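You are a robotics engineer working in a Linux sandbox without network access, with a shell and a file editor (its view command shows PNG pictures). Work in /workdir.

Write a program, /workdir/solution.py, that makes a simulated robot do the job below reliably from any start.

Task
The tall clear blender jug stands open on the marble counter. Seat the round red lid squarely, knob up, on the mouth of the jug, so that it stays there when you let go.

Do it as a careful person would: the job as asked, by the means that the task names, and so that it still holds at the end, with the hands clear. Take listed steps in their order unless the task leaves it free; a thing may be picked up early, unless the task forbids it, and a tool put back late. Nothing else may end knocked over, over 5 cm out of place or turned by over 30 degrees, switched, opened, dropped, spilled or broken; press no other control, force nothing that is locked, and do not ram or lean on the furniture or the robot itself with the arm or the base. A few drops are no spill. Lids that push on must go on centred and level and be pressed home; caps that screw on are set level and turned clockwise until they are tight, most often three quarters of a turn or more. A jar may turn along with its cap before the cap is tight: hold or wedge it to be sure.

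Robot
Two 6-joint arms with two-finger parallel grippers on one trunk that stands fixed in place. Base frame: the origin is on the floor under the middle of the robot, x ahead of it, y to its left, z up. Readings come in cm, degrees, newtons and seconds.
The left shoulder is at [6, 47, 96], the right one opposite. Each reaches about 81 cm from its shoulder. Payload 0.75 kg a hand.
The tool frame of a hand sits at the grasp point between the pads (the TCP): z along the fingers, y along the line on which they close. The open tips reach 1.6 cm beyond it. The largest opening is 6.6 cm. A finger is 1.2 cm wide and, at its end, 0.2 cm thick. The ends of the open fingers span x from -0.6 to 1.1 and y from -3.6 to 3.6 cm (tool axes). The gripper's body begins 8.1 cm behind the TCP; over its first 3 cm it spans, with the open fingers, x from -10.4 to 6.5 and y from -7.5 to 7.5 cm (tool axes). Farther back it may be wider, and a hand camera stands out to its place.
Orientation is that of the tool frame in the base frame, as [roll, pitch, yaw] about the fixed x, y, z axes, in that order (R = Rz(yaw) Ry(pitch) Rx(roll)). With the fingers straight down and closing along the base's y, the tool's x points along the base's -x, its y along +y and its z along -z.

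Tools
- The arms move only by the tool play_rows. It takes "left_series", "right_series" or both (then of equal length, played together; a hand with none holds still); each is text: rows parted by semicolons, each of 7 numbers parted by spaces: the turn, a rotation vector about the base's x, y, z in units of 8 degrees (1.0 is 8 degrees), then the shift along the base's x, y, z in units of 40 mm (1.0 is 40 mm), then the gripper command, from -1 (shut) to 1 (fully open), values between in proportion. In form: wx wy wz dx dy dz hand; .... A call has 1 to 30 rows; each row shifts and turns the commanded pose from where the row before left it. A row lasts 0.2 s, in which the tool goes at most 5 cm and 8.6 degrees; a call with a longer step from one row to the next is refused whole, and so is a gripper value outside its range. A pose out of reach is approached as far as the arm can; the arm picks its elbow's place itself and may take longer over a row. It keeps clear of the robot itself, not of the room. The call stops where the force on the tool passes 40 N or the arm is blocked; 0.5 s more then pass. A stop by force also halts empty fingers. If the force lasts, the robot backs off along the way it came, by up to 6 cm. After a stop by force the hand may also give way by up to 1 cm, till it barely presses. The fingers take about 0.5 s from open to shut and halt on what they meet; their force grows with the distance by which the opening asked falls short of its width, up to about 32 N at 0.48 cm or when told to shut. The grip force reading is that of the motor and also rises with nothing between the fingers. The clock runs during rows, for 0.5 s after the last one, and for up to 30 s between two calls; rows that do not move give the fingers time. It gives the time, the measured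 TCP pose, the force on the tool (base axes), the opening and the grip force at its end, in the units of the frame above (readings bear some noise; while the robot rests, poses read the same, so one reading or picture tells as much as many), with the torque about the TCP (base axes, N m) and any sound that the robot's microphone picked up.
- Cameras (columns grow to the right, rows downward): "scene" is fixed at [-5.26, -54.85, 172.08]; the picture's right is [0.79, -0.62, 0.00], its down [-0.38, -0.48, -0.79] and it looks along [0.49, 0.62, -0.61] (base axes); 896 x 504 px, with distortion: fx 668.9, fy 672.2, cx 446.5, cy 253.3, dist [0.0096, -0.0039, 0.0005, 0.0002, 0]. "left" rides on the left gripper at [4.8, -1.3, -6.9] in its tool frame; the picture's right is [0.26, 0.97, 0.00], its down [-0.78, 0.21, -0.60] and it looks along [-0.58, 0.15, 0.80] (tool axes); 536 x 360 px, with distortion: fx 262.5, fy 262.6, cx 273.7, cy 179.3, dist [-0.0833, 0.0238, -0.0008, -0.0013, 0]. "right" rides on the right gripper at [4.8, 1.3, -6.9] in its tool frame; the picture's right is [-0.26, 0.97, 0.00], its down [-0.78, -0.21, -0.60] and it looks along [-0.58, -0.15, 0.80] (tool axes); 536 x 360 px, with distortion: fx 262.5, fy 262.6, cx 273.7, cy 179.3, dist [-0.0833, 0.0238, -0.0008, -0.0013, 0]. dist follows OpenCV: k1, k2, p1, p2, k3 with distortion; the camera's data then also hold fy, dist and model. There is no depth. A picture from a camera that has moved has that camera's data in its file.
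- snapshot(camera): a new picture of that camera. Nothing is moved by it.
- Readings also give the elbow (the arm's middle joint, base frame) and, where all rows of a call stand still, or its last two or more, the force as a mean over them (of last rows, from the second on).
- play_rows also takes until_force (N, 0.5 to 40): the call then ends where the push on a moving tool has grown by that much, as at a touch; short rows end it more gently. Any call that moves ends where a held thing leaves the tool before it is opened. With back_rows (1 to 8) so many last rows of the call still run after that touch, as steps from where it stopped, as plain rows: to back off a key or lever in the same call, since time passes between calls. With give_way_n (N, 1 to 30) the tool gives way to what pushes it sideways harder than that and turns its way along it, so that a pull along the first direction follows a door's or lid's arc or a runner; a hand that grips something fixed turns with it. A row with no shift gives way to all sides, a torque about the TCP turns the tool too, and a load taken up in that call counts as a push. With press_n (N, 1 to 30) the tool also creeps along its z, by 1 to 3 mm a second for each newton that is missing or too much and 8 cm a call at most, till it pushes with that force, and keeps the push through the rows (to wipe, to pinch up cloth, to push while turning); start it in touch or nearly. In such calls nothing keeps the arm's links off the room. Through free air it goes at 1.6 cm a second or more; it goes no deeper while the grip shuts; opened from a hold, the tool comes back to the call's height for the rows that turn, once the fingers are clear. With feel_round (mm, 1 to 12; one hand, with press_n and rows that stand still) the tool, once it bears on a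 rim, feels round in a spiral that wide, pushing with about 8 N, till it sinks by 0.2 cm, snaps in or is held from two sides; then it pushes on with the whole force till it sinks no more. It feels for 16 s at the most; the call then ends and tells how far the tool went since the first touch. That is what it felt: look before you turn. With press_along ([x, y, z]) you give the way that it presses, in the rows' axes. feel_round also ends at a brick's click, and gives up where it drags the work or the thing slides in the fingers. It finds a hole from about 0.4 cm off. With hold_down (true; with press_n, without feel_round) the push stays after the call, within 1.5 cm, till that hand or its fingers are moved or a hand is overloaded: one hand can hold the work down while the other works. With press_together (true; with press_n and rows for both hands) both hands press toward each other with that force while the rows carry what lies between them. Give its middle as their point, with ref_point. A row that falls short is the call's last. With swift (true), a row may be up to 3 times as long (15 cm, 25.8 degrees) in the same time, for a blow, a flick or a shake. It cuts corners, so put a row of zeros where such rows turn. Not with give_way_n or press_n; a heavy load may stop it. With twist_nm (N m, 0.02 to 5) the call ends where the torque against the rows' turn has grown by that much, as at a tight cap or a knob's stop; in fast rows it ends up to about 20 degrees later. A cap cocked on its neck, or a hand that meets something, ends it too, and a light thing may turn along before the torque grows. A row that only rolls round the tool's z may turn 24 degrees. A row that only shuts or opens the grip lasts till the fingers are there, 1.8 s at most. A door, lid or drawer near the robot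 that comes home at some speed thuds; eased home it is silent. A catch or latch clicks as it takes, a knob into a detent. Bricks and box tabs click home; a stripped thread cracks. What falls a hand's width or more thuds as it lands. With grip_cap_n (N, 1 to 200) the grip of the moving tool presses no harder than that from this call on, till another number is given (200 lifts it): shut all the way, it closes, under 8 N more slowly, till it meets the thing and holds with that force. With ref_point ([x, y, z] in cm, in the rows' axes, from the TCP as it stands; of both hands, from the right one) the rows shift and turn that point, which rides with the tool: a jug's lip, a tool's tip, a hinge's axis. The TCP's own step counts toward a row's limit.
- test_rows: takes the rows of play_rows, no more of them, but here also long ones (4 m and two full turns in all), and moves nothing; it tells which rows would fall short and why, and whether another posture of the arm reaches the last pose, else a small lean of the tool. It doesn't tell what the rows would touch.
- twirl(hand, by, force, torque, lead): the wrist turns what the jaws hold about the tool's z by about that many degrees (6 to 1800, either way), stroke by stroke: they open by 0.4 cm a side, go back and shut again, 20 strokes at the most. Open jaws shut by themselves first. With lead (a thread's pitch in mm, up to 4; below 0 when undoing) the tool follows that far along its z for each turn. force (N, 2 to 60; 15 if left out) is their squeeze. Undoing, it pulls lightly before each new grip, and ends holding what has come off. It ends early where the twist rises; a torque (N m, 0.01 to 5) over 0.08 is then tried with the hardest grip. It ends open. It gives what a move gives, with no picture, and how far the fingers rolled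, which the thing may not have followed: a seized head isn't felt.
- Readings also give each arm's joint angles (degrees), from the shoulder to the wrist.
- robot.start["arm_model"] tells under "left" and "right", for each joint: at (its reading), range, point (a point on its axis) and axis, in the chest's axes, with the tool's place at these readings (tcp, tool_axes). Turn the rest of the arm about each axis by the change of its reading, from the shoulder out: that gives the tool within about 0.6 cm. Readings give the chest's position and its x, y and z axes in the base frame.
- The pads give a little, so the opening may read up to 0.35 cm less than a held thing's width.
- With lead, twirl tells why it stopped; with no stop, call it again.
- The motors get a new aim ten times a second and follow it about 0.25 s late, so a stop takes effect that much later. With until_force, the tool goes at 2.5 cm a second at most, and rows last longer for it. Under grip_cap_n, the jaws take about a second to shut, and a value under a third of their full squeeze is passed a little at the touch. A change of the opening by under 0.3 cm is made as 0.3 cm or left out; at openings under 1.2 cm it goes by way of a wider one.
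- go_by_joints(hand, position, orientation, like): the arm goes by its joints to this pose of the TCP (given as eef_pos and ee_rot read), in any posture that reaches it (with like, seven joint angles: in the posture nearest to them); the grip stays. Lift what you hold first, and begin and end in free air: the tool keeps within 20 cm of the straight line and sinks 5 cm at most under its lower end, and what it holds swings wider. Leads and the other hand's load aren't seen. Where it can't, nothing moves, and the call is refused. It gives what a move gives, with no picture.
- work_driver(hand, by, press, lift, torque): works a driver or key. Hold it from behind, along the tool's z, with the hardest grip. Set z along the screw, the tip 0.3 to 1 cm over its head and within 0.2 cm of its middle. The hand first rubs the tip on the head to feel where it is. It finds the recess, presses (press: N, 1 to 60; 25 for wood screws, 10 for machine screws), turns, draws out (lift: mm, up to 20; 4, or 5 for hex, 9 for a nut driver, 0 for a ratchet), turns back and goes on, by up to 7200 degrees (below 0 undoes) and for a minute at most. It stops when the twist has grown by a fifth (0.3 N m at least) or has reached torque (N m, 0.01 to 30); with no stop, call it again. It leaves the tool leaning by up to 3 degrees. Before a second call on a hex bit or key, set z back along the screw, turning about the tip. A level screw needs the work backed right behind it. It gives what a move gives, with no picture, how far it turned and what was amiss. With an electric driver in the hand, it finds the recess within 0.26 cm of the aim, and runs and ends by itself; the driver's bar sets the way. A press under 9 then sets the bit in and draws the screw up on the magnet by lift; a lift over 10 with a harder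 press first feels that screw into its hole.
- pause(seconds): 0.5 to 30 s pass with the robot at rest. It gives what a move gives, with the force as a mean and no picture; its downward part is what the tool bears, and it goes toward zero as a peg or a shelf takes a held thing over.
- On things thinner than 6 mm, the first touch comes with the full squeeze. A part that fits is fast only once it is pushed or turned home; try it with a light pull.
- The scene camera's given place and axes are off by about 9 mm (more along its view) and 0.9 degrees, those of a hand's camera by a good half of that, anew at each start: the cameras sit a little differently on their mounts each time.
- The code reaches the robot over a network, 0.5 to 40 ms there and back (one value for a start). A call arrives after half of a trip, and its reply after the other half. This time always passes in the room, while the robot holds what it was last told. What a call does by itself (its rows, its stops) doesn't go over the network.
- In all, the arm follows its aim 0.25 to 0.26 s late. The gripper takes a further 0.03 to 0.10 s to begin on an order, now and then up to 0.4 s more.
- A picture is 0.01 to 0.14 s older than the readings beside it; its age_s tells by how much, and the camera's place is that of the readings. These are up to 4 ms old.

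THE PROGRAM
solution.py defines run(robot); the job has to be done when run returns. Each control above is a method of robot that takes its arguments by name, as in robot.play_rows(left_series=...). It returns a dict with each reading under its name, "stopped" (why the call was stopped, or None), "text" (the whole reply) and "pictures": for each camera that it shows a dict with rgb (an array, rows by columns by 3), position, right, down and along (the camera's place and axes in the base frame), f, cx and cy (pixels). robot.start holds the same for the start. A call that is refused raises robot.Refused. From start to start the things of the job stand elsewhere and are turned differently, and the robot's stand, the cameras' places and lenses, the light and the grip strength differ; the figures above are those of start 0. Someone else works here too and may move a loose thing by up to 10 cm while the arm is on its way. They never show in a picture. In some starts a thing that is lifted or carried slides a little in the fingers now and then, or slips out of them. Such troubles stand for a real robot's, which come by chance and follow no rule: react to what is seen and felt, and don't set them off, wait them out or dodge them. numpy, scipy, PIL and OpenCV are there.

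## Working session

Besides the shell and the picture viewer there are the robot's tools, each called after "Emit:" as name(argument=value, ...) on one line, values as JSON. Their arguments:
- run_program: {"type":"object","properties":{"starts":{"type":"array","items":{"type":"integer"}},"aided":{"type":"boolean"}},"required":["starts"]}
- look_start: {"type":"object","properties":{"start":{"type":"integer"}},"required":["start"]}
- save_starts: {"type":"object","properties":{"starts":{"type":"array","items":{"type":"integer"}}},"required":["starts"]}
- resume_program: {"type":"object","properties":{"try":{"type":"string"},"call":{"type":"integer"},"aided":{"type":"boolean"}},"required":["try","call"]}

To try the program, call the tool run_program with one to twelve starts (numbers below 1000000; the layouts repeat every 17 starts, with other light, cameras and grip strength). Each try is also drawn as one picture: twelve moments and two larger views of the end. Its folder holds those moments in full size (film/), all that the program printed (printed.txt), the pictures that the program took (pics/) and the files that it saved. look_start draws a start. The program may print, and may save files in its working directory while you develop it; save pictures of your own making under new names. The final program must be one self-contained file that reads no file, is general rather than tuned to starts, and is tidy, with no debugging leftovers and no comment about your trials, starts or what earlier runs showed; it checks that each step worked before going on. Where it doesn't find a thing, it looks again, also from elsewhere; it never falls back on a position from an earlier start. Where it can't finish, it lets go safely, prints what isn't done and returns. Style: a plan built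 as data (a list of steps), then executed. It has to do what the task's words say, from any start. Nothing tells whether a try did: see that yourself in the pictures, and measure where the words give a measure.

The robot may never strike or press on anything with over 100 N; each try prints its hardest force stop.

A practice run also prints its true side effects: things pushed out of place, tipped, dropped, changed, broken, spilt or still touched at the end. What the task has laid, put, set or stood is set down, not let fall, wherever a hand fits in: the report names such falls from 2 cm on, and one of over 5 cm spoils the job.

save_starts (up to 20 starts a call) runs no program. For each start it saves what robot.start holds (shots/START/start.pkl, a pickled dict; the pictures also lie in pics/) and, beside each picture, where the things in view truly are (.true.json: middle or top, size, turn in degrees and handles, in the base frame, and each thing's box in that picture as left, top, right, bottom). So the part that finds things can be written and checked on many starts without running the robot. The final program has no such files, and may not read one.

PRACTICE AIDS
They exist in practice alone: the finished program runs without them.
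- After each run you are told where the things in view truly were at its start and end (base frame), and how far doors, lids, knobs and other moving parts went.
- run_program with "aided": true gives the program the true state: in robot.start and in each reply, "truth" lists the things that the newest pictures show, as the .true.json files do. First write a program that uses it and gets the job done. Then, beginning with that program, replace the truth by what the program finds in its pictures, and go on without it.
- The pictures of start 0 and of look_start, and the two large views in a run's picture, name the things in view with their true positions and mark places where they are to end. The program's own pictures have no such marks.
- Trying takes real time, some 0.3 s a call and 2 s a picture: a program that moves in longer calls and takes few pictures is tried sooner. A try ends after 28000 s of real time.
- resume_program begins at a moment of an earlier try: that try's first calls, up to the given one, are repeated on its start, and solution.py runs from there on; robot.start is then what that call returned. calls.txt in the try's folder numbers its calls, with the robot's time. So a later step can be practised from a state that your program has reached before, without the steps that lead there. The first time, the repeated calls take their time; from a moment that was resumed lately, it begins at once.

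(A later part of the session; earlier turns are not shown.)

```bash
cd /workdir && ls && wc -l src/* && cat src/a_head.py src/g_job.py
```

```text
dbg.py
e1.py
e2.py
lib0.py
lib1.py
mk.sh
pics
runs
shots
solution.py
src
src_deck
src_old
start0
tmp
x1.py
x2.py
x3.py
   63 src/a_head.py
  100 src/b_geom.py
   56 src/c_fingers.py
  108 src/d_lid.py
  117 src/e_jug.py
  132 src/f_arm.py
  382 src/g_job.py
  958 total
"""Seat the red lid on the blender jug and press it home.

One hand fetches the lid by its knob and sets it on the robot's deck, where both arms reach it.
The arm nearer to the jug then carries it over the mouth, while the other hand's camera watches
lid and rim in one picture, so that the errors of the arms' readings drop out.
Lengths are in cm, angles in degrees and places in the base frame, unless said otherwise.
"""
from itertools import product

import cv2
import numpy as np
from scipy.ndimage import map_coordinates, maximum_filter
from scipy.optimize import least_squares, minimize
from scipy.spatial.transform import Rotation

UP, STILL = np.array([0.0, 0.0, 1.0]), np.zeros(3)
OPEN, SHUT = 1.0, -1.0

# The things.
LID_RADIUS, LID_THICKNESS = 6.87, 2.2
KNOB_RADIUS, KNOB_TOP = 2.3, 4.0
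JUG_HEIGHT, TAPER = 20.5, 0.09
RIM_RADIUS, WALL_RADIUS = 6.5, 6.6              # the middle of the rim and its outer edge

# The room.
COUNTER_Z, DECK_Z = 90.0, 83.3
RIM_Z = COUNTER_Z + JUG_HEIGHT
SUPPORTS = (COUNTER_Z, DECK_Z, RIM_Z)           # what the lid may rest on
DECK_FRONT_X, FARTHEST_X, WIDEST_Y = 21.0, 62.0, 45.0
DECK_SPOT = np.array([9.0, 2.0, DECK_Z])
OVER_COUNTER = np.array([41.0, 6.0, RIM_Z])     # the middle of the region that is searched for the rim
CLEAR_OF_JUG = 19.5                             # how far from the jug's axis the lid passes its handle

# The hands (tool axes) and their reach.
TIP_FRONT, TIP_BACK, TIP_Z = 1.0, -0.12, 1.65   # the corners of a fingertip
PAD = np.array([0.35, 0.0, 1.15])               # the middle of the gripping pads
WRIST_TO_TCP, STEEPEST_TILT = 20.0, 62
EASY_STRETCH, FULL_STRETCH = 58.0, 60.0         # from the shoulder to the wrist
SHALLOW_GRIP = 0.55                             # the fingertips' height over the top of a held lid
WATCH_TILT, WATCH_SPOT = 42, np.array([-6.6, 1.7, 16.3])    # where the rim shows between the fingers

# How far the lid's pose may differ from what is expected (centre, slopes).
ANYWHERE = np.array([30, 30, 3, 0.1, 0.1])
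IN_OTHER_HAND = np.array([3, 3, 2, 0.1, 0.1])
IN_OWN_HAND = np.array([0.3, 0.3, 1, 0.04, 0.04])

# Seeing the clear jug: the line directions told apart, and scores of an outline.
DIRECTIONS = 16
CHANCE, FAINT_JUG, CLEAR_JUG = 0.25, 0.38, 0.5

# Places to look from, for the left hand (x, y, z, inward heading, tilt); the right mirrors them.
LOOKOUTS = ((18, 14, 127, 25, 42), (16, 10, 124, 12, 22), (10, 4, 108, 40, 5))
# The way to the knob (distance short of it, height over the lid, tolerance).
GRASP_STAGES = ((13, 7.5, 2.5), (5, 3.2, 0.6), (0, 1.1, 0.3), (0, 0.2, 0.22))
# The way down to the jug (gap over the rim, tolerance).
CENTRING_STAGES = ((3.6, 0.6), (2.0, 0.25))
# Where the lid is tried, one after another, along and across the watching hand's line of sight.
AIMS = ((0, 0), (0, 0), (0, 0.28), (0, -0.28), (0.28, 0), (-0.28, 0),
        (0.28, 0.3), (-0.28, -0.3), (-0.28, 0.3), (0.28, -0.3))
# A press goes by steps of the command; the wrist would yield by PRESS_TURN at each.
PRESS_STEP, PRESS_TURN, PRESS_DEPTH = 0.35, 0.55, 9.0
ROUNDS = 6


# -------------------------------------------------------------------- the job

def way_to_knob(arm, lid, back, clearance):
    """The shift that puts the pads `back` short of the knob's axis and the fingertips `clearance`
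    over the lid's top. The resting lid tells which way is truly up."""
    level = turn_between(axis_of(lid), UP)
    axes = level @ arm.axes
    lowest = min((axes @ finger_corners(arm.opening, side)[0])[2] for side in (1, -1))
    top = level @ (lid[:3] + LID_THICKNESS * axis_of(lid) - arm.tcp)
    return top - flat(axes @ PAD) - back * unit(flat(axes[:, 2])) + (clearance - lowest) * UP


class Job:
    """The steps of the job and what is known so far. The arm nearer to the jug places the lid,
    while the other one watches the rim from the side."""

    def __init__(self, robot):
        self.robot = robot
        readings = dict(robot.start)
        self.arms = [Arm(robot, readings, name) for name in ("right", "left")]
        self.lid = self.jug = None      # the lid's pose and the rim's centre, to a few centimetres
        self.rim = None                 # the rim's exact pose, as the watching hand sees it
        self.clear_points = None        # the points of the jug's outline that showed clearly then
        self.rim_plane = None           # the pose of a lid that lay loose on the rim, in the same view
        self.in_hand = None             # the held lid's centre and axis in the tool's axes
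        self.pressed_home = False

    # ---- finding things

    def calibrate(self, arm):
        """Learn how the hand's camera sits from its view of the fingers, before two backdrops."""
        shots = [arm.shot(self.robot.start["pictures"][arm.name])]
        arm.move(np.array([16, 42 * arm.side, 116]))
        arm.move(np.array([15, 22 * arm.side, 106]), hand_axes(-10 * arm.side, 5))
        shots.append(arm.shot())
        arm.camera_offset = camera_offset(shots)
        self.rest(arm)

    def rest(self, arm):
        arm.move(np.array([11, 28 * arm.side, 112]), hand_axes(-40 * arm.side, 25))

    def views(self, scene):
        """Views of the counter from one place after another, each with whether a hand took it."""
        yield View(scene or self.robot.snapshot(camera="scene")["pictures"]["scene"]), False
        for x, y, z, heading, tilt in LOOKOUTS:
            for arm in self.arms:
                arm.move(np.array([x, y * arm.side, z]), hand_axes(-heading * arm.side, tilt))
                view = arm.look()
                self.rest(arm)
                yield view, True

    def survey(self, scene=None):
        """Find the lid and the jug. A faint sighting of the jug counts only where another agrees."""
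        sightings = [] if self.jug is None else [self.jug]
        lid = jug = None
        for view, by_hand in self.views(scene):
            pose = see_lid(view, least_overlap=0.6) if lid is None else None
            if pose is not None:
                support = DECK_Z if pose[0] < DECK_FRONT_X else RIM_Z if pose[2] > COUNTER_Z + 10 else COUNTER_Z
                lid = np.r_[pose[:2], support] if by_hand else onto_plane(view, pose, support * UP)
                if support == RIM_Z:
                    jug = lid
            if jug is None:
                spread = np.array([16, 24, 3.5, 0.11, 0.11] if by_hand else [18, 26, 1.5, 0, 0])
                rim, score = search_jug(view, round_pose(OVER_COUNTER), spread, 400000 if by_hand else 100000)
                place = np.r_[rim[:2], RIM_Z] if by_hand else onto_plane(view, rim, RIM_Z * UP)
                seen_before = any(np.linalg.norm(place - other) < 4.5 for other in sightings)
                if score > (FAINT_JUG if seen_before else CLEAR_JUG):
                    jug = place
                elif score > FAINT_JUG:
                    sightings.append(place)
            if lid is not None and jug is not None:
                self.lid, self.jug = round_pose(lid), jug
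                return
        raise Setback(f"the {'lid' if lid is None else 'jug'} is nowhere in sight")

    def find_rim(self, watcher):
        """Measure the rim; tells how far it lies from where the jug was thought to be."""
        view, before = watcher.look(), self.jug
        rim, score = search_jug(view, round_pose(self.jug), np.array([12, 12, 3.5, 0.11, 0.11]), 200000)
        if score < (FAINT_JUG + 0.06 if np.linalg.norm(rim[:3] - before) < 3 else CLEAR_JUG):
            raise Setback("the jug is not where it was")
        self.rim = fit_rim(view, rim)
        self.jug = np.r_[self.rim[:2], RIM_Z]
        support, shown = outline_support(view, line_maps(view), self.rim, 64, 24)
        self.clear_points = shown & (support > 0.55)
        return np.linalg.norm(self.jug - before)

    def watch_jug(self, watcher, heading):
        """Post the watching hand so that the whole rim shows between its fingers."""
        self.rim_plane, axes = None, hand_axes(heading, WATCH_TILT)
        for _ in range(4):
            post = self.jug - axes @ (WATCH_SPOT * [1, watcher.side, 1])
            while watcher.stretch(post, axes) > EASY_STRETCH:
                post = post - 0.5 * unit(flat(axes[:, 2])) - 0.1 * UP
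            watcher.move(post, axes)
            if self.find_rim(watcher) < 2.5:
                return
        raise Setback("the jug does not keep still")

    # ---- taking and carrying the lid

    def stretch_to_jug(self, arm, tilt):
        return arm.stretch(self.jug + 7.5 * UP, hand_axes(arm.heading_to(self.jug), tilt))

    def placing_tilt(self, placer):
        """The fingers lean forward just as far as the reach to the jug calls for."""
        easy = [tilt for tilt in range(44, STEEPEST_TILT, 2) if self.stretch_to_jug(placer, tilt) < EASY_STRETCH]
        return min(easy, default=STEEPEST_TILT)

    def grasp_cost(self, grasp):
        """A good way to the lid is within reach, keeps the arm off the jug and runs straight ahead."""
        arm, heading, tilt = grasp
        axes, knob = hand_axes(heading, tilt), self.lid[:3] + KNOB_TOP * UP
        wrist = knob - WRIST_TO_TCP * axes[:, 2]
        hand = np.linspace(knob - 7 * unit(flat(axes[:, 2])), wrist, 5)
        room = np.linalg.norm(flat(np.vstack([hand, np.linspace(wrist, arm.shoulder, 12)]) - self.jug), axis=1).min()
        return (3 * max(arm.stretch(knob, axes) + 2 - EASY_STRETCH, 0) + max(18.5 - room, 0)
                + 0.2 * max(abs(heading - arm.heading_to(knob)) - 50, 0) + 0.04 * abs(heading) + 0.15 * tilt)

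    def best_grasp(self, arms, tilts):
        return min(product(arms, range(-88, 89, 4), tilts), key=self.grasp_cost)

    def take(self, arm, heading, tilt):
        axes = hand_axes(heading, tilt)
        arm.move(self.lid[:3] + 12 * UP - 16 * unit(flat(axes[:, 2])), axes)
        self.grip_knob(arm, self.lid, 0)
        self.hold_over(arm, self.held_lid(arm)[:3], 5)

    def take_from_deck(self, placer):
        self.take(placer, -62 * placer.side, self.placing_tilt(placer))

    def grip_knob(self, arm, lid, stage):
        """Steer the open fingers round the knob by sight, from this stage of the way on, and shut them."""
        for _ in range(24):
            before, lid = lid, see_lid(arm.look(), lid)
            if lid is None:
                raise Setback("the lid is not where it was")
            if np.linalg.norm(lid[:2] - before[:2]) > (2.5 if stage else 6):
                raise Setback("the lid has moved")
            back, clearance, tolerance = GRASP_STAGES[stage]
            if np.linalg.norm(way_to_knob(arm, lid, back, clearance) * [1, 1, 0.6]) < tolerance:
                stage += 1
                if stage == len(GRASP_STAGES):
                    break
                back, clearance, tolerance = GRASP_STAGES[stage]
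            roll = np.degrees(axis_of(lid) @ arm.axes[:, 1]) if clearance > 1 else 0
            arm.nudge(way_to_knob(arm, lid, back, clearance), -roll * arm.forward, 0.6 * tolerance)
        else:
            raise Setback("the fingers do not get to the knob")
        arm.set_grip(SHUT)
        self.note_hold(arm, lid)
        self.check_hold(arm)
        if arm.opening < 2 * KNOB_RADIUS - 0.2:
            arm.set_grip(OPEN)
            raise Setback("the knob is not squarely between the fingers")

    def grip_is_shallow(self, arm):
        """Whether the lid has slid so far down in the fingers that a further slide might lose it."""
        return way_to_knob(arm, self.held_lid(arm), 0, SHALLOW_GRIP)[2] < 0

    def grip_anew(self, arm):
        """Take a deeper hold of a lid that bears on something."""
        arm.set_grip(OPEN)
        self.grip_knob(arm, self.held_lid(arm), len(GRASP_STAGES) - 1)

    def held_lid(self, arm):
        centre, axis = self.in_hand
        return round_pose(arm.tcp + arm.axes @ centre, arm.axes @ axis)

    def note_hold(self, arm, lid):
        self.in_hand = (lid[:3] - arm.tcp) @ arm.axes, axis_of(lid) @ arm.axes

    def check_hold(self, arm):
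        """Feel that the lid is still in the fingers, and see how it sits there unless glare hides it."""
        if not arm.holding:
            raise Setback("the lid is not in the fingers")
        lid = see_lid(arm.look(), self.held_lid(arm), IN_OWN_HAND)
        if lid is not None:
            self.note_hold(arm, lid)

    def carry(self, arm, centre, heading=None):
        """Bring the held lid's centre to a place, keeping it level."""
        now = np.degrees(np.arctan2(arm.forward[1], arm.forward[0]))
        turn = STILL if heading is None else (heading - now) * UP
        offset = Rotation.from_rotvec(turn, degrees=True).apply(self.held_lid(arm)[:3] - arm.tcp)
        arm.shift(centre - offset - arm.tcp, turn, pace=2)
        self.check_hold(arm)

    def hold_over(self, arm, spot, height):
        """Bring the lid to a height over a free spot. If it slides in the fingers on the way,
        it is set down there and gripped anew."""
        for tries_left in reversed(range(3)):
            self.carry(arm, spot + height * UP)
            if not (tries_left and self.grip_is_shallow(arm)):
                return
            self.carry(arm, spot + 4 * UP)
            arm.set_down()
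            self.grip_anew(arm)

    def set_on_deck(self, arm):
        lid = self.held_lid(arm)[:3]
        spot = DECK_SPOT * [1, arm.side, 1]
        if lid[0] > DECK_FRONT_X:
            self.carry(arm, lid - 13 * arm.forward)
        self.carry(arm, np.r_[spot[:2], max(lid[2], DECK_Z + 5)], -60 * arm.side)
        self.carry(arm, spot + 4 * UP)
        arm.set_down()
        self.lid = round_pose([*self.held_lid(arm)[:2], DECK_Z])
        self.let_go(arm)
        if see_lid(arm.look(), self.lid) is None:
            raise Setback("the lid is not on the deck")
        arm.move(np.array([10, 14 * arm.side, 112]))

    def let_go(self, arm):
        arm.set_grip(OPEN)
        arm.nudge(4 * UP, tolerance=1)
        arm.shift(-9 * arm.forward)

    # ---- seating the lid

    def watch_lid(self, placer, watcher):
        """The watching hand's view and the held lid's pose in it."""
        view = watcher.look()
        lid = see_lid(view, self.held_lid(placer), IN_OTHER_HAND, 0.7) if placer.holding else None
        if lid is None:
            raise Setback("the lid does not show over the jug")
        return view, lid

    def mouth(self, view):
        """The pose that the lid is to take. Once known, the rim's plane corrects the rim's distance."""
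        plane = self.rim_plane
        return self.rim if plane is None else np.r_[onto_plane(view, self.rim, plane[:3], axis_of(plane)), plane[3:]]

    def jug_unmoved(self, view):
        """Whether the jug's outline still shows where it did, as far as the lid leaves it in sight."""
        view.hidden |= cv2.dilate(red_mask(view), np.ones((11, 11), np.uint8))
        support, shown = outline_support(view, line_maps(view), self.rim, 64, 24)
        marks = support[shown & self.clear_points]
        return len(marks) < 8 or marks.mean() > FAINT_JUG

    def lid_over_mouth(self, view, lid):
        """The lid's offset from the jug's mouth, and the turn that levels it."""
        mouth = self.mouth(view)
        turn = Rotation.from_matrix(turn_between(axis_of(lid), axis_of(mouth))).as_rotvec(degrees=True)
        return turn_between(axis_of(mouth), UP) @ (lid[:3] - mouth[:3]), turn

    def centre_over_mouth(self, placer, watcher, aim):
        """Steer the lid, level, to just over the point aimed at. Gives the way down to that point,
        or None if the jug has shifted meanwhile."""
        stage = 0
        for looks_left in reversed(range(10)):
            view, lid = self.watch_lid(placer, watcher)
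            if not self.jug_unmoved(view):
                return None
            offset, turn = self.lid_over_mouth(view, lid)
            for gap, tolerance in CENTRING_STAGES[stage:]:
                miss = aim + gap * UP - offset
                if np.linalg.norm(miss * [1, 1, 0.3]) > tolerance or np.linalg.norm(turn) > 1 + tolerance:
                    break
                stage += 1
            if stage == len(CENTRING_STAGES) or (stage > 0 and not looks_left):
                return aim - offset
            swing = np.cross(np.radians(turn), self.held_lid(placer)[:3] - placer.tcp)
            placer.nudge(miss - swing, turn, tolerance=0.6 * tolerance)
        raise Setback("the lid does not come to rest over the jug")

    def gauge_rim_plane(self, placer, watcher):
        _, lid = self.watch_lid(placer, watcher)
        up = axis_of(self.rim)
        if abs((lid[:3] - self.rim[:3]) @ up) < 0.8 and degrees_between(axis_of(lid), up) < 3:
            self.rim_plane = lid

    def seat(self, placer, watcher, beside):
        """Measure the rim with the lid held beside it, centre the lid, set it down and press.
        It snaps home only where it is well centred; until then it is lifted and set down anew."""
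        for along, across in AIMS:
            self.carry(placer, self.jug + 7 * UP + beside, placer.heading_to(self.jug))
            if self.find_rim(watcher) > 3:
                raise Setback("the jug has moved")
            self.carry(placer, self.jug + 6 * UP - 2 * placer.forward)
            sight = unit(flat(self.jug - watcher.tcp))
            way_down = self.centre_over_mouth(placer, watcher, along * sight + across * np.cross(UP, sight))
            if way_down is not None:
                placer.lower(way_down + 0.1 * UP)
                self.pressed_home = placer.press()
                if self.pressed_home:
                    return
                self.gauge_rim_plane(placer, watcher)
                self.check_hold(placer)
                if self.grip_is_shallow(placer):
                    self.grip_anew(placer)
                self.hold_over(placer, self.held_lid(placer)[:3], 5.5)
        raise Setback("the lid does not snap home")

    def confirm(self, watcher):
        lid = see_lid(watcher.look(), self.rim)
        if (lid is None or np.linalg.norm(lid[:3] - self.rim[:3]) > 1
                or degrees_between(axis_of(lid), axis_of(self.rim)) > 4):
            raise Setback("the lid does not sit squarely on the jug")

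    def clear_hands(self):
        """Set down whatever is held and draw both hands back."""
        for arm in sorted(self.arms, key=lambda arm: arm.holding):
            if arm.holding and not self.pressed_home:
                arm.nudge(3.5 * UP, tolerance=1)
                self.set_on_deck(arm)
            elif arm.tcp[0] > DECK_FRONT_X - 5 or arm.tcp[2] < 100 or arm.grip == SHUT:
                self.let_go(arm)
                arm.move(np.r_[arm.tcp[:2], max(arm.tcp[2], 104)])
            self.rest(arm)

    # ---- the plan

    def direct_way(self, placer, watcher):
        """The steps by which one arm carries the lid to the jug, over the counter all the way."""
        grasp = self.best_grasp([placer], [self.placing_tilt(placer)])
        aside = max(abs(self.lid[1] - self.jug[1]), CLEAR_OF_JUG)
        spot = np.array([min(self.lid[0], self.jug[0] - 3), self.jug[1] + aside * placer.side, COUNTER_Z])
        beside = np.array([-3, 15 * placer.side, 0])
        return [("watch the jug's mouth", self.watch_jug, watcher, -20 * watcher.side),
                ("take the lid", self.take, *grasp),
                ("draw the lid clear of the jug", self.hold_over, placer, spot, 4),
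                ("raise the lid", self.hold_over, placer, spot, RIM_Z + 5 - COUNTER_Z),
                ("seat the lid and press it home", self.seat, placer, watcher, beside)]

    def way_by_deck(self, placer, watcher):
        """The steps by which the lid passes to the placing arm on the robot's deck, and on to the jug."""
        steps = []
        if np.linalg.norm(self.lid[:3] - DECK_SPOT * [1, 0, 1]) > 8:
            fetcher, heading, tilt = self.best_grasp(self.arms, range(40, STEEPEST_TILT + 1, 4))
            steps = [("pick up the lid", self.take, fetcher, heading, tilt),
                     ("set the lid on the deck", self.set_on_deck, fetcher)]
            if fetcher is placer:
                steps += [("make room", self.rest, placer)]
        spot = np.array([11, 9 * placer.side, DECK_Z])
        beside = 15 * unit(flat(placer.shoulder - self.jug))
        return steps + [("watch the jug's mouth", self.watch_jug, watcher, watcher.heading_to(self.jug)),
                        ("take the lid", self.take_from_deck, placer),
                        ("raise the lid", self.hold_over, placer, spot, RIM_Z + 5 - DECK_Z),
                        ("seat the lid and press it home", self.seat, placer, watcher, beside)]

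    def plan(self):
        """The steps that are left, each as (what it is for, the step, its arguments). The arm on the
        lid's side places it if it reaches the jug, and else the arm nearer to the jug."""
        if self.pressed_home and self.lid[2] == RIM_Z:
            return []
        self.pressed_home = False
        placer, watcher = sorted(self.arms, key=lambda arm: arm.side * (self.jug[1] - self.lid[1]))
        if self.lid[2] == COUNTER_Z and self.stretch_to_jug(placer, STEEPEST_TILT) < FULL_STRETCH:
            steps = self.direct_way(placer, watcher)
        else:
            placer, watcher = sorted(self.arms, key=lambda arm: np.linalg.norm(flat(self.jug - arm.shoulder)))
            steps = self.way_by_deck(placer, watcher)
        return steps + [("let go of the lid", self.let_go, placer),
                        ("check the lid", self.confirm, watcher),
                        ("clear the hands", self.rest, placer),
                        ("clear the hands", self.rest, watcher)]

    def execute(self, steps):
        """Do the steps in their order; tells whether they all worked."""
        for purpose, step, *arguments in steps:
            try:
                step(*arguments)
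            except (Setback, self.robot.Refused) as trouble:
                print(f"Could not {purpose}: {trouble}.")
                return False
        return True


def run(robot):
    job = Job(robot)
    opening = [("calibrate a hand camera", job.calibrate, arm) for arm in job.arms]
    opening.append(("find the lid and the jug", job.survey, robot.start["pictures"]["scene"]))
    fresh_start = [("clear the hands", job.clear_hands), ("find the lid and the jug", job.survey)]
    for round_number in range(ROUNDS):
        if job.execute(fresh_start if round_number else opening) and job.execute(job.plan()):
            print("The lid is pressed home on the jug.")
            return
    job.execute(fresh_start[:1])
    print("Not done: the lid is not seated on the jug.")
```

```bash
cd /workdir && cat src/b_geom.py src/c_fingers.py src/d_lid.py
```

```text
# ------------------------------------------------------------------ geometry

def unit(v):
    return v / np.maximum(np.linalg.norm(v, axis=-1, keepdims=True), 1e-9)


def flat(v):
    """The horizontal part of a vector."""
    return np.asarray(v, float) * [1, 1, 0]


def turn_between(a, b):
    """The least rotation that takes direction a to direction b."""
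    a, b = unit(a), unit(b)
    normal = np.cross(a, b)
    return Rotation.from_rotvec(unit(normal) * np.arctan2(np.linalg.norm(normal), a @ b)).as_matrix()


def degrees_between(a, b):
    return np.degrees(np.arccos(np.clip(unit(a) @ unit(b), -1, 1)))


def axis_of(pose):
    """A round thing's pose is five numbers: its centre and the two slopes of its axis."""
    return unit(np.concatenate([pose[..., 3:], np.ones_like(pose[..., :1])], -1))


def round_pose(centre, axis=UP):
    return np.r_[centre, axis[:2] / axis[2]]


def spokes(pose, angles):
    """Unit vectors across a round thing's axis; angle 0 is about the base's x."""
    axis = axis_of(pose)
    first = unit(np.cross([0.0, 1.0, 0.0], axis))[..., None, :]
    second = np.cross(axis[..., None, :], first)
    return np.cos(angles)[..., None] * first + np.sin(angles)[..., None] * second


def ring(pose, radius, height, count=48):
    angles = np.arange(count) * 2 * np.pi / count
    return (pose[..., :3] + height * axis_of(pose))[..., None, :] + radius * spokes(pose, angles)


def sample(image, pixels):
    return map_coordinates(image, [pixels[..., 1], pixels[..., 0]], order=1, mode="nearest")


def blurred(image, sigma):
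    return cv2.GaussianBlur(np.asarray(image, np.float32), (0, 0), sigma)


class View:
    """A picture with its camera; `hidden` marks the pixels that the fingers may cover."""

    def __init__(self, picture):
        self.rgb = np.asarray(picture["rgb"], np.float32)
        self.origin = np.array(picture["position"], float)
        self.axes = np.array([picture[name] for name in ("right", "down", "along")], float)
        self.focal = np.array([picture["f"], picture.get("fy", picture["f"])], float)
        self.middle = np.array([picture["cx"], picture["cy"]], float)
        self.dist = np.array(picture.get("dist", np.zeros(5)), float)
        self.size = np.array(self.rgb.shape[1::-1])
        self.hidden = np.zeros(self.rgb.shape[:2], np.uint8)

    def to_plane(self, points):
        """Points on the camera's undistorted picture plane, at distance 1."""
        local = (points - self.origin) @ self.axes.T
        return local[..., :2] / np.maximum(local[..., 2:], 0.3)

    def project(self, points):
        x, y = np.moveaxis(self.to_plane(points), -1, 0)
        k1, k2, p1, p2, k3 = self.dist
        r2 = np.minimum(x * x + y * y, 3.0)
        gain = 1 + r2 * (k1 + r2 * (k2 + r2 * k3))
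        u = x * gain + 2 * p1 * x * y + p2 * (r2 + 2 * x * x)
        v = y * gain + 2 * p2 * x * y + p1 * (r2 + 2 * y * y)
        return np.stack([u, v], -1) * self.focal + self.middle

    def undistort(self, pixels):
        bent = ((pixels - self.middle) / self.focal).reshape(-1, 1, 2)
        until = (cv2.TERM_CRITERIA_COUNT, 20, 0)
        return cv2.undistortPointsIter(bent, np.eye(3), self.dist, None, None, until).reshape(-1, 2)

    def rays(self, pixels):
        plane = self.undistort(pixels)
        return unit(np.c_[plane, np.ones(len(plane))] @ self.axes)

    def curve(self, points, tangents):
        """The pixels of points on a curve and the curve's normals there."""
        pixels = self.project(points)
        along = unit(self.project(points + 0.01 * tangents) - pixels)
        return pixels, along[..., ::-1] * [1, -1]

    def shows(self, pixels, margin=3):
        inside = np.all((pixels >= margin) & (pixels < self.size - margin), -1)
        u, v = np.moveaxis(np.clip(pixels, 0, self.size - 1).astype(int), -1, 0)
        return inside & (self.hidden[v, u] == 0)


# --------------------------------------------------------- seeing the fingers

def finger_corners(opening, side):
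    """A finger's two tip corners, each with the way its edge runs back (tool axes)."""
    y = side * opening / 2
    return (np.array([TIP_FRONT, y, TIP_Z]), np.array([0.195, 0.34 * side, -1.0]),
            np.array([TIP_BACK, y, TIP_Z]), np.array([-0.17, 0.0, -1.0]))


def finger_outline(opening):
    points, tangents = [], []
    for side in (1, -1):
        front, outer, back, inner = finger_corners(opening, side)
        edges = ((front, 2.2 * outer, 1, 14), (back, 2.6 * inner, -1, 14), (front, back - front, -1, 6))
        for corner, edge, sense, count in edges:
            points.append(corner + np.linspace(0.1, 0.95, count)[:, None] * edge)
            tangents.append(np.tile(sense * side * unit(edge), (count, 1)))
    return np.vstack(points), np.vstack(tangents)


def camera_offset(shots):
    """How far a hand's camera sits from its nominal place (tool axes), from where its
    dark fingers show. A shot is (view, TCP, tool axes, opening)."""
    shades = [blurred(np.log(view.rgb.max(2) + 15), 1.0) for view, *_ in shots]

    def contrast(offset, reach):
        total = 0
        for (view, tcp, axes, opening), shade in zip(shots, shades):
            points, tangents = finger_outline(opening)
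            pixels, normals = view.curve(tcp + (points - offset[..., None, :]) @ axes.T, tangents @ axes.T)
            step = sample(shade, pixels + reach * normals) - sample(shade, pixels - reach * normals)
            total = total + np.tanh(step / 0.7).mean(-1)
        return total / len(shots)

    view, _, axes, _ = shots[0]
    across, deep = np.arange(-1.4, 1.41, 0.12), np.arange(-1.5, 1.51, 0.3)
    grid = np.stack(np.meshgrid(across, across, deep), -1).reshape(-1, 3) @ view.axes @ axes
    offset = grid[contrast(grid, 4).argmax()]
    for reach in (3, 1.5):
        simplex = offset + np.vstack([np.zeros(3), 0.1 * np.eye(3)])
        offset = minimize(lambda x: -contrast(x, reach), offset, method="Nelder-Mead",
                          options={"initial_simplex": simplex, "xatol": 0.005}).x
    return offset


def mask_fingers(view, tcp, axes, opening):
    for side in (1, -1):
        front, outer, back, inner = finger_corners(opening, side)
        outer, inner = outer + [0.08, 0.1 * side, 0], inner - [0.1, 0, 0]
        lengths = np.linspace(0, 7.5, 16)[:, None]
        border = np.vstack([front + lengths * outer, (back + lengths * inner)[::-1]])
        polygon = np.round(view.project(tcp + border @ axes.T)).astype(np.int32)
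        cv2.fillPoly(view.hidden, [polygon], 1)
    view.hidden = cv2.dilate(view.hidden, np.ones((9, 9), np.uint8))


# ------------------------------------------------------------- seeing the lid

def red_mask(view):
    red, green, blue = np.moveaxis(blurred(view.rgb, 0.8), -1, 0)
    excess = red - np.maximum(green, blue)
    mask = (excess > 25) & (excess > 0.36 * red) & (green - blue < 0.3 * excess) & (view.hidden == 0)
    return cv2.morphologyEx(mask.astype(np.uint8), cv2.MORPH_OPEN, np.ones((3, 3), np.uint8))


def red_outlines(view):
    """The outlines of the largest red patches, to a fraction of a pixel. Dim patches are
    passed over: they are mirror images in the doors of the appliances."""
    mask = red_mask(view)
    redness = blurred(view.rgb @ np.float32([1, -0.5, -0.5]), 0.7)
    soft = blurred(mask, 2.5)
    slopes = [cv2.Sobel(soft, cv2.CV_32F, *order) for order in ((1, 0), (0, 1))]
    contours = cv2.findContours(mask, cv2.RETR_EXTERNAL, cv2.CHAIN_APPROX_NONE)[0]
    for contour in sorted(contours, key=cv2.contourArea, reverse=True)[:3]:
        pixels = contour[::1 + len(contour) // 400, 0].astype(float)
        normals = -unit(np.stack([sample(slope, pixels) for slope in slopes], -1))
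        steps = np.arange(-4, 4.1, 0.5)
        profile = sample(redness, pixels[:, None] + steps[:, None] * normals[:, None])
        fall = np.maximum(profile[:, :-1] - profile[:, 1:], 0)
        weight = np.maximum(fall - 0.4 * fall.max(1, keepdims=True), 0) + 1e-9
        pixels = pixels + (weight @ (steps[1:] - 0.25) / weight.sum(1))[:, None] * normals
        crisp = fall.sum(1) > 0.45 * profile.max(1)
        free = view.shows(pixels, 4) & view.shows(pixels + 3 * normals, 0)
        patch = cv2.fillPoly(np.zeros_like(mask), [contour], 1) > 0
        if patch.sum() > 300 and np.percentile(view.rgb[patch, 0], 80) > 105 and (crisp & free).sum() > 40:
            yield pixels[crisp & free], contour[:, 0].astype(float)


def lid_hulls(view, pose):
    """The outlines of the lid's disc and of its knob on the picture plane."""
    parts = ((LID_RADIUS, 0, LID_THICKNESS), (KNOB_RADIUS, LID_THICKNESS, KNOB_TOP))
    for radius, low, high in parts:
        points = view.to_plane(np.vstack([ring(pose, radius, low), ring(pose, radius, high)]))
        yield points[cv2.convexHull(points.astype(np.float32), returnPoints=False)[:, 0]]


def beyond_lid(view, pose, plane_points):
    """How many pixels outside (+) or inside (-) the lid's outline these points lie."""
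    distances = []
    for hull in lid_hulls(view, pose):
        normals = unit(np.roll(hull, -1, 0) - hull)[:, ::-1] * [1, -1]
        distances.append((plane_points @ normals.T - (hull * normals).sum(1)).max(1))
    return np.minimum(*distances) * view.focal[0]


def fit_lid(view, outline, start, expected, spread):
    """Fit the lid's pose (centre of its underside) to an outline. Points that lie well inside
    the fit count little, since things in front of the lid cut into its outline."""
    points = view.undistort(outline)
    pose = start
    for inner, outer in ((12, 40), (3, 6), (0.8, 0.8)):
        def misfit(x):
            distance = beyond_lid(view, x, points)
            scale = np.where(distance < 0, inner, outer)
            robust = np.sign(distance) * scale * np.sqrt(np.log1p((distance / scale) ** 2))
            return np.r_[robust * 4 / np.sqrt(inner * len(points)), (x - expected) / spread]
        pose = least_squares(misfit, pose, x_scale=[1, 1, 1, 0.1, 0.1], xtol=1e-5, max_nfev=40).x
    return pose, np.abs(beyond_lid(view, pose, points)) < 1.5


def lid_overlap(view, pose, contour):
    """How well the lid at this pose and the red patch cover each other, from 0 to 1."""
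    step = 2 + int(np.sqrt(cv2.contourArea(contour.astype(np.float32))) / 40)
    pixels = np.mgrid[0:view.size[0]:step, 0:view.size[1]:step].reshape(2, -1).T
    pixels = pixels[view.shows(pixels)]
    patch = cv2.fillPoly(np.zeros_like(view.hidden), [contour.astype(np.int32)], 1)
    red = patch[pixels[:, 1], pixels[:, 0]] > 0
    lid = beyond_lid(view, pose, view.undistort(pixels)) < 0
    return (red & lid).sum() / max((red | lid).sum(), 1)


def lid_guesses(view, contour, expected):
    """Poses to begin a fit from: the expected one, the same moved into line with the red patch,
    and the patch's place at the heights of everything the lid may rest on."""
    rays = view.rays(contour)
    if expected is not None:
        yield expected
        sight = expected[:3] + LID_THICKNESS / 2 * UP - view.origin
        for farness in (1, 1.1, 0.9):
            yield expected + np.r_[unit(rays.mean(0)) * np.linalg.norm(sight) * farness - sight, 0, 0]
    for height in SUPPORTS if expected is None else expected[2:3]:
        distances = (height + LID_THICKNESS - view.origin[2]) / rays[:, 2]
        ahead = (distances > 0) & (distances < 200)
        if ahead.mean() > 0.7:
            middle = np.median(view.origin + rays[ahead] * distances[ahead, None], 0)
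            yield round_pose([*middle[:2], height])


def see_lid(view, expected=None, spread=ANYWHERE, least_overlap=0.75):
    """The lid's pose in a view, or None; `spread` tells how far it may differ from what is expected."""
    best, best_merit = None, 0
    for outline, contour in red_outlines(view):
        for start in lid_guesses(view, contour, expected):
            prior = start if expected is None else expected
            pose, on_outline = fit_lid(view, outline, start, prior, spread)
            plausible = np.all(np.abs(pose - prior) < 2 * spread + 1) and degrees_between(axis_of(pose), UP) < 30
            plausible &= pose[0] < FARTHEST_X and abs(pose[1]) < WIDEST_Y and on_outline.mean() > 0.4
            overlap = lid_overlap(view, pose, contour) if plausible else 0
            if overlap > least_overlap and overlap + on_outline.mean() > best_merit:
                best, best_merit = pose, overlap + on_outline.mean()
            if best_merit > 1.75:
                return best
    return best
```

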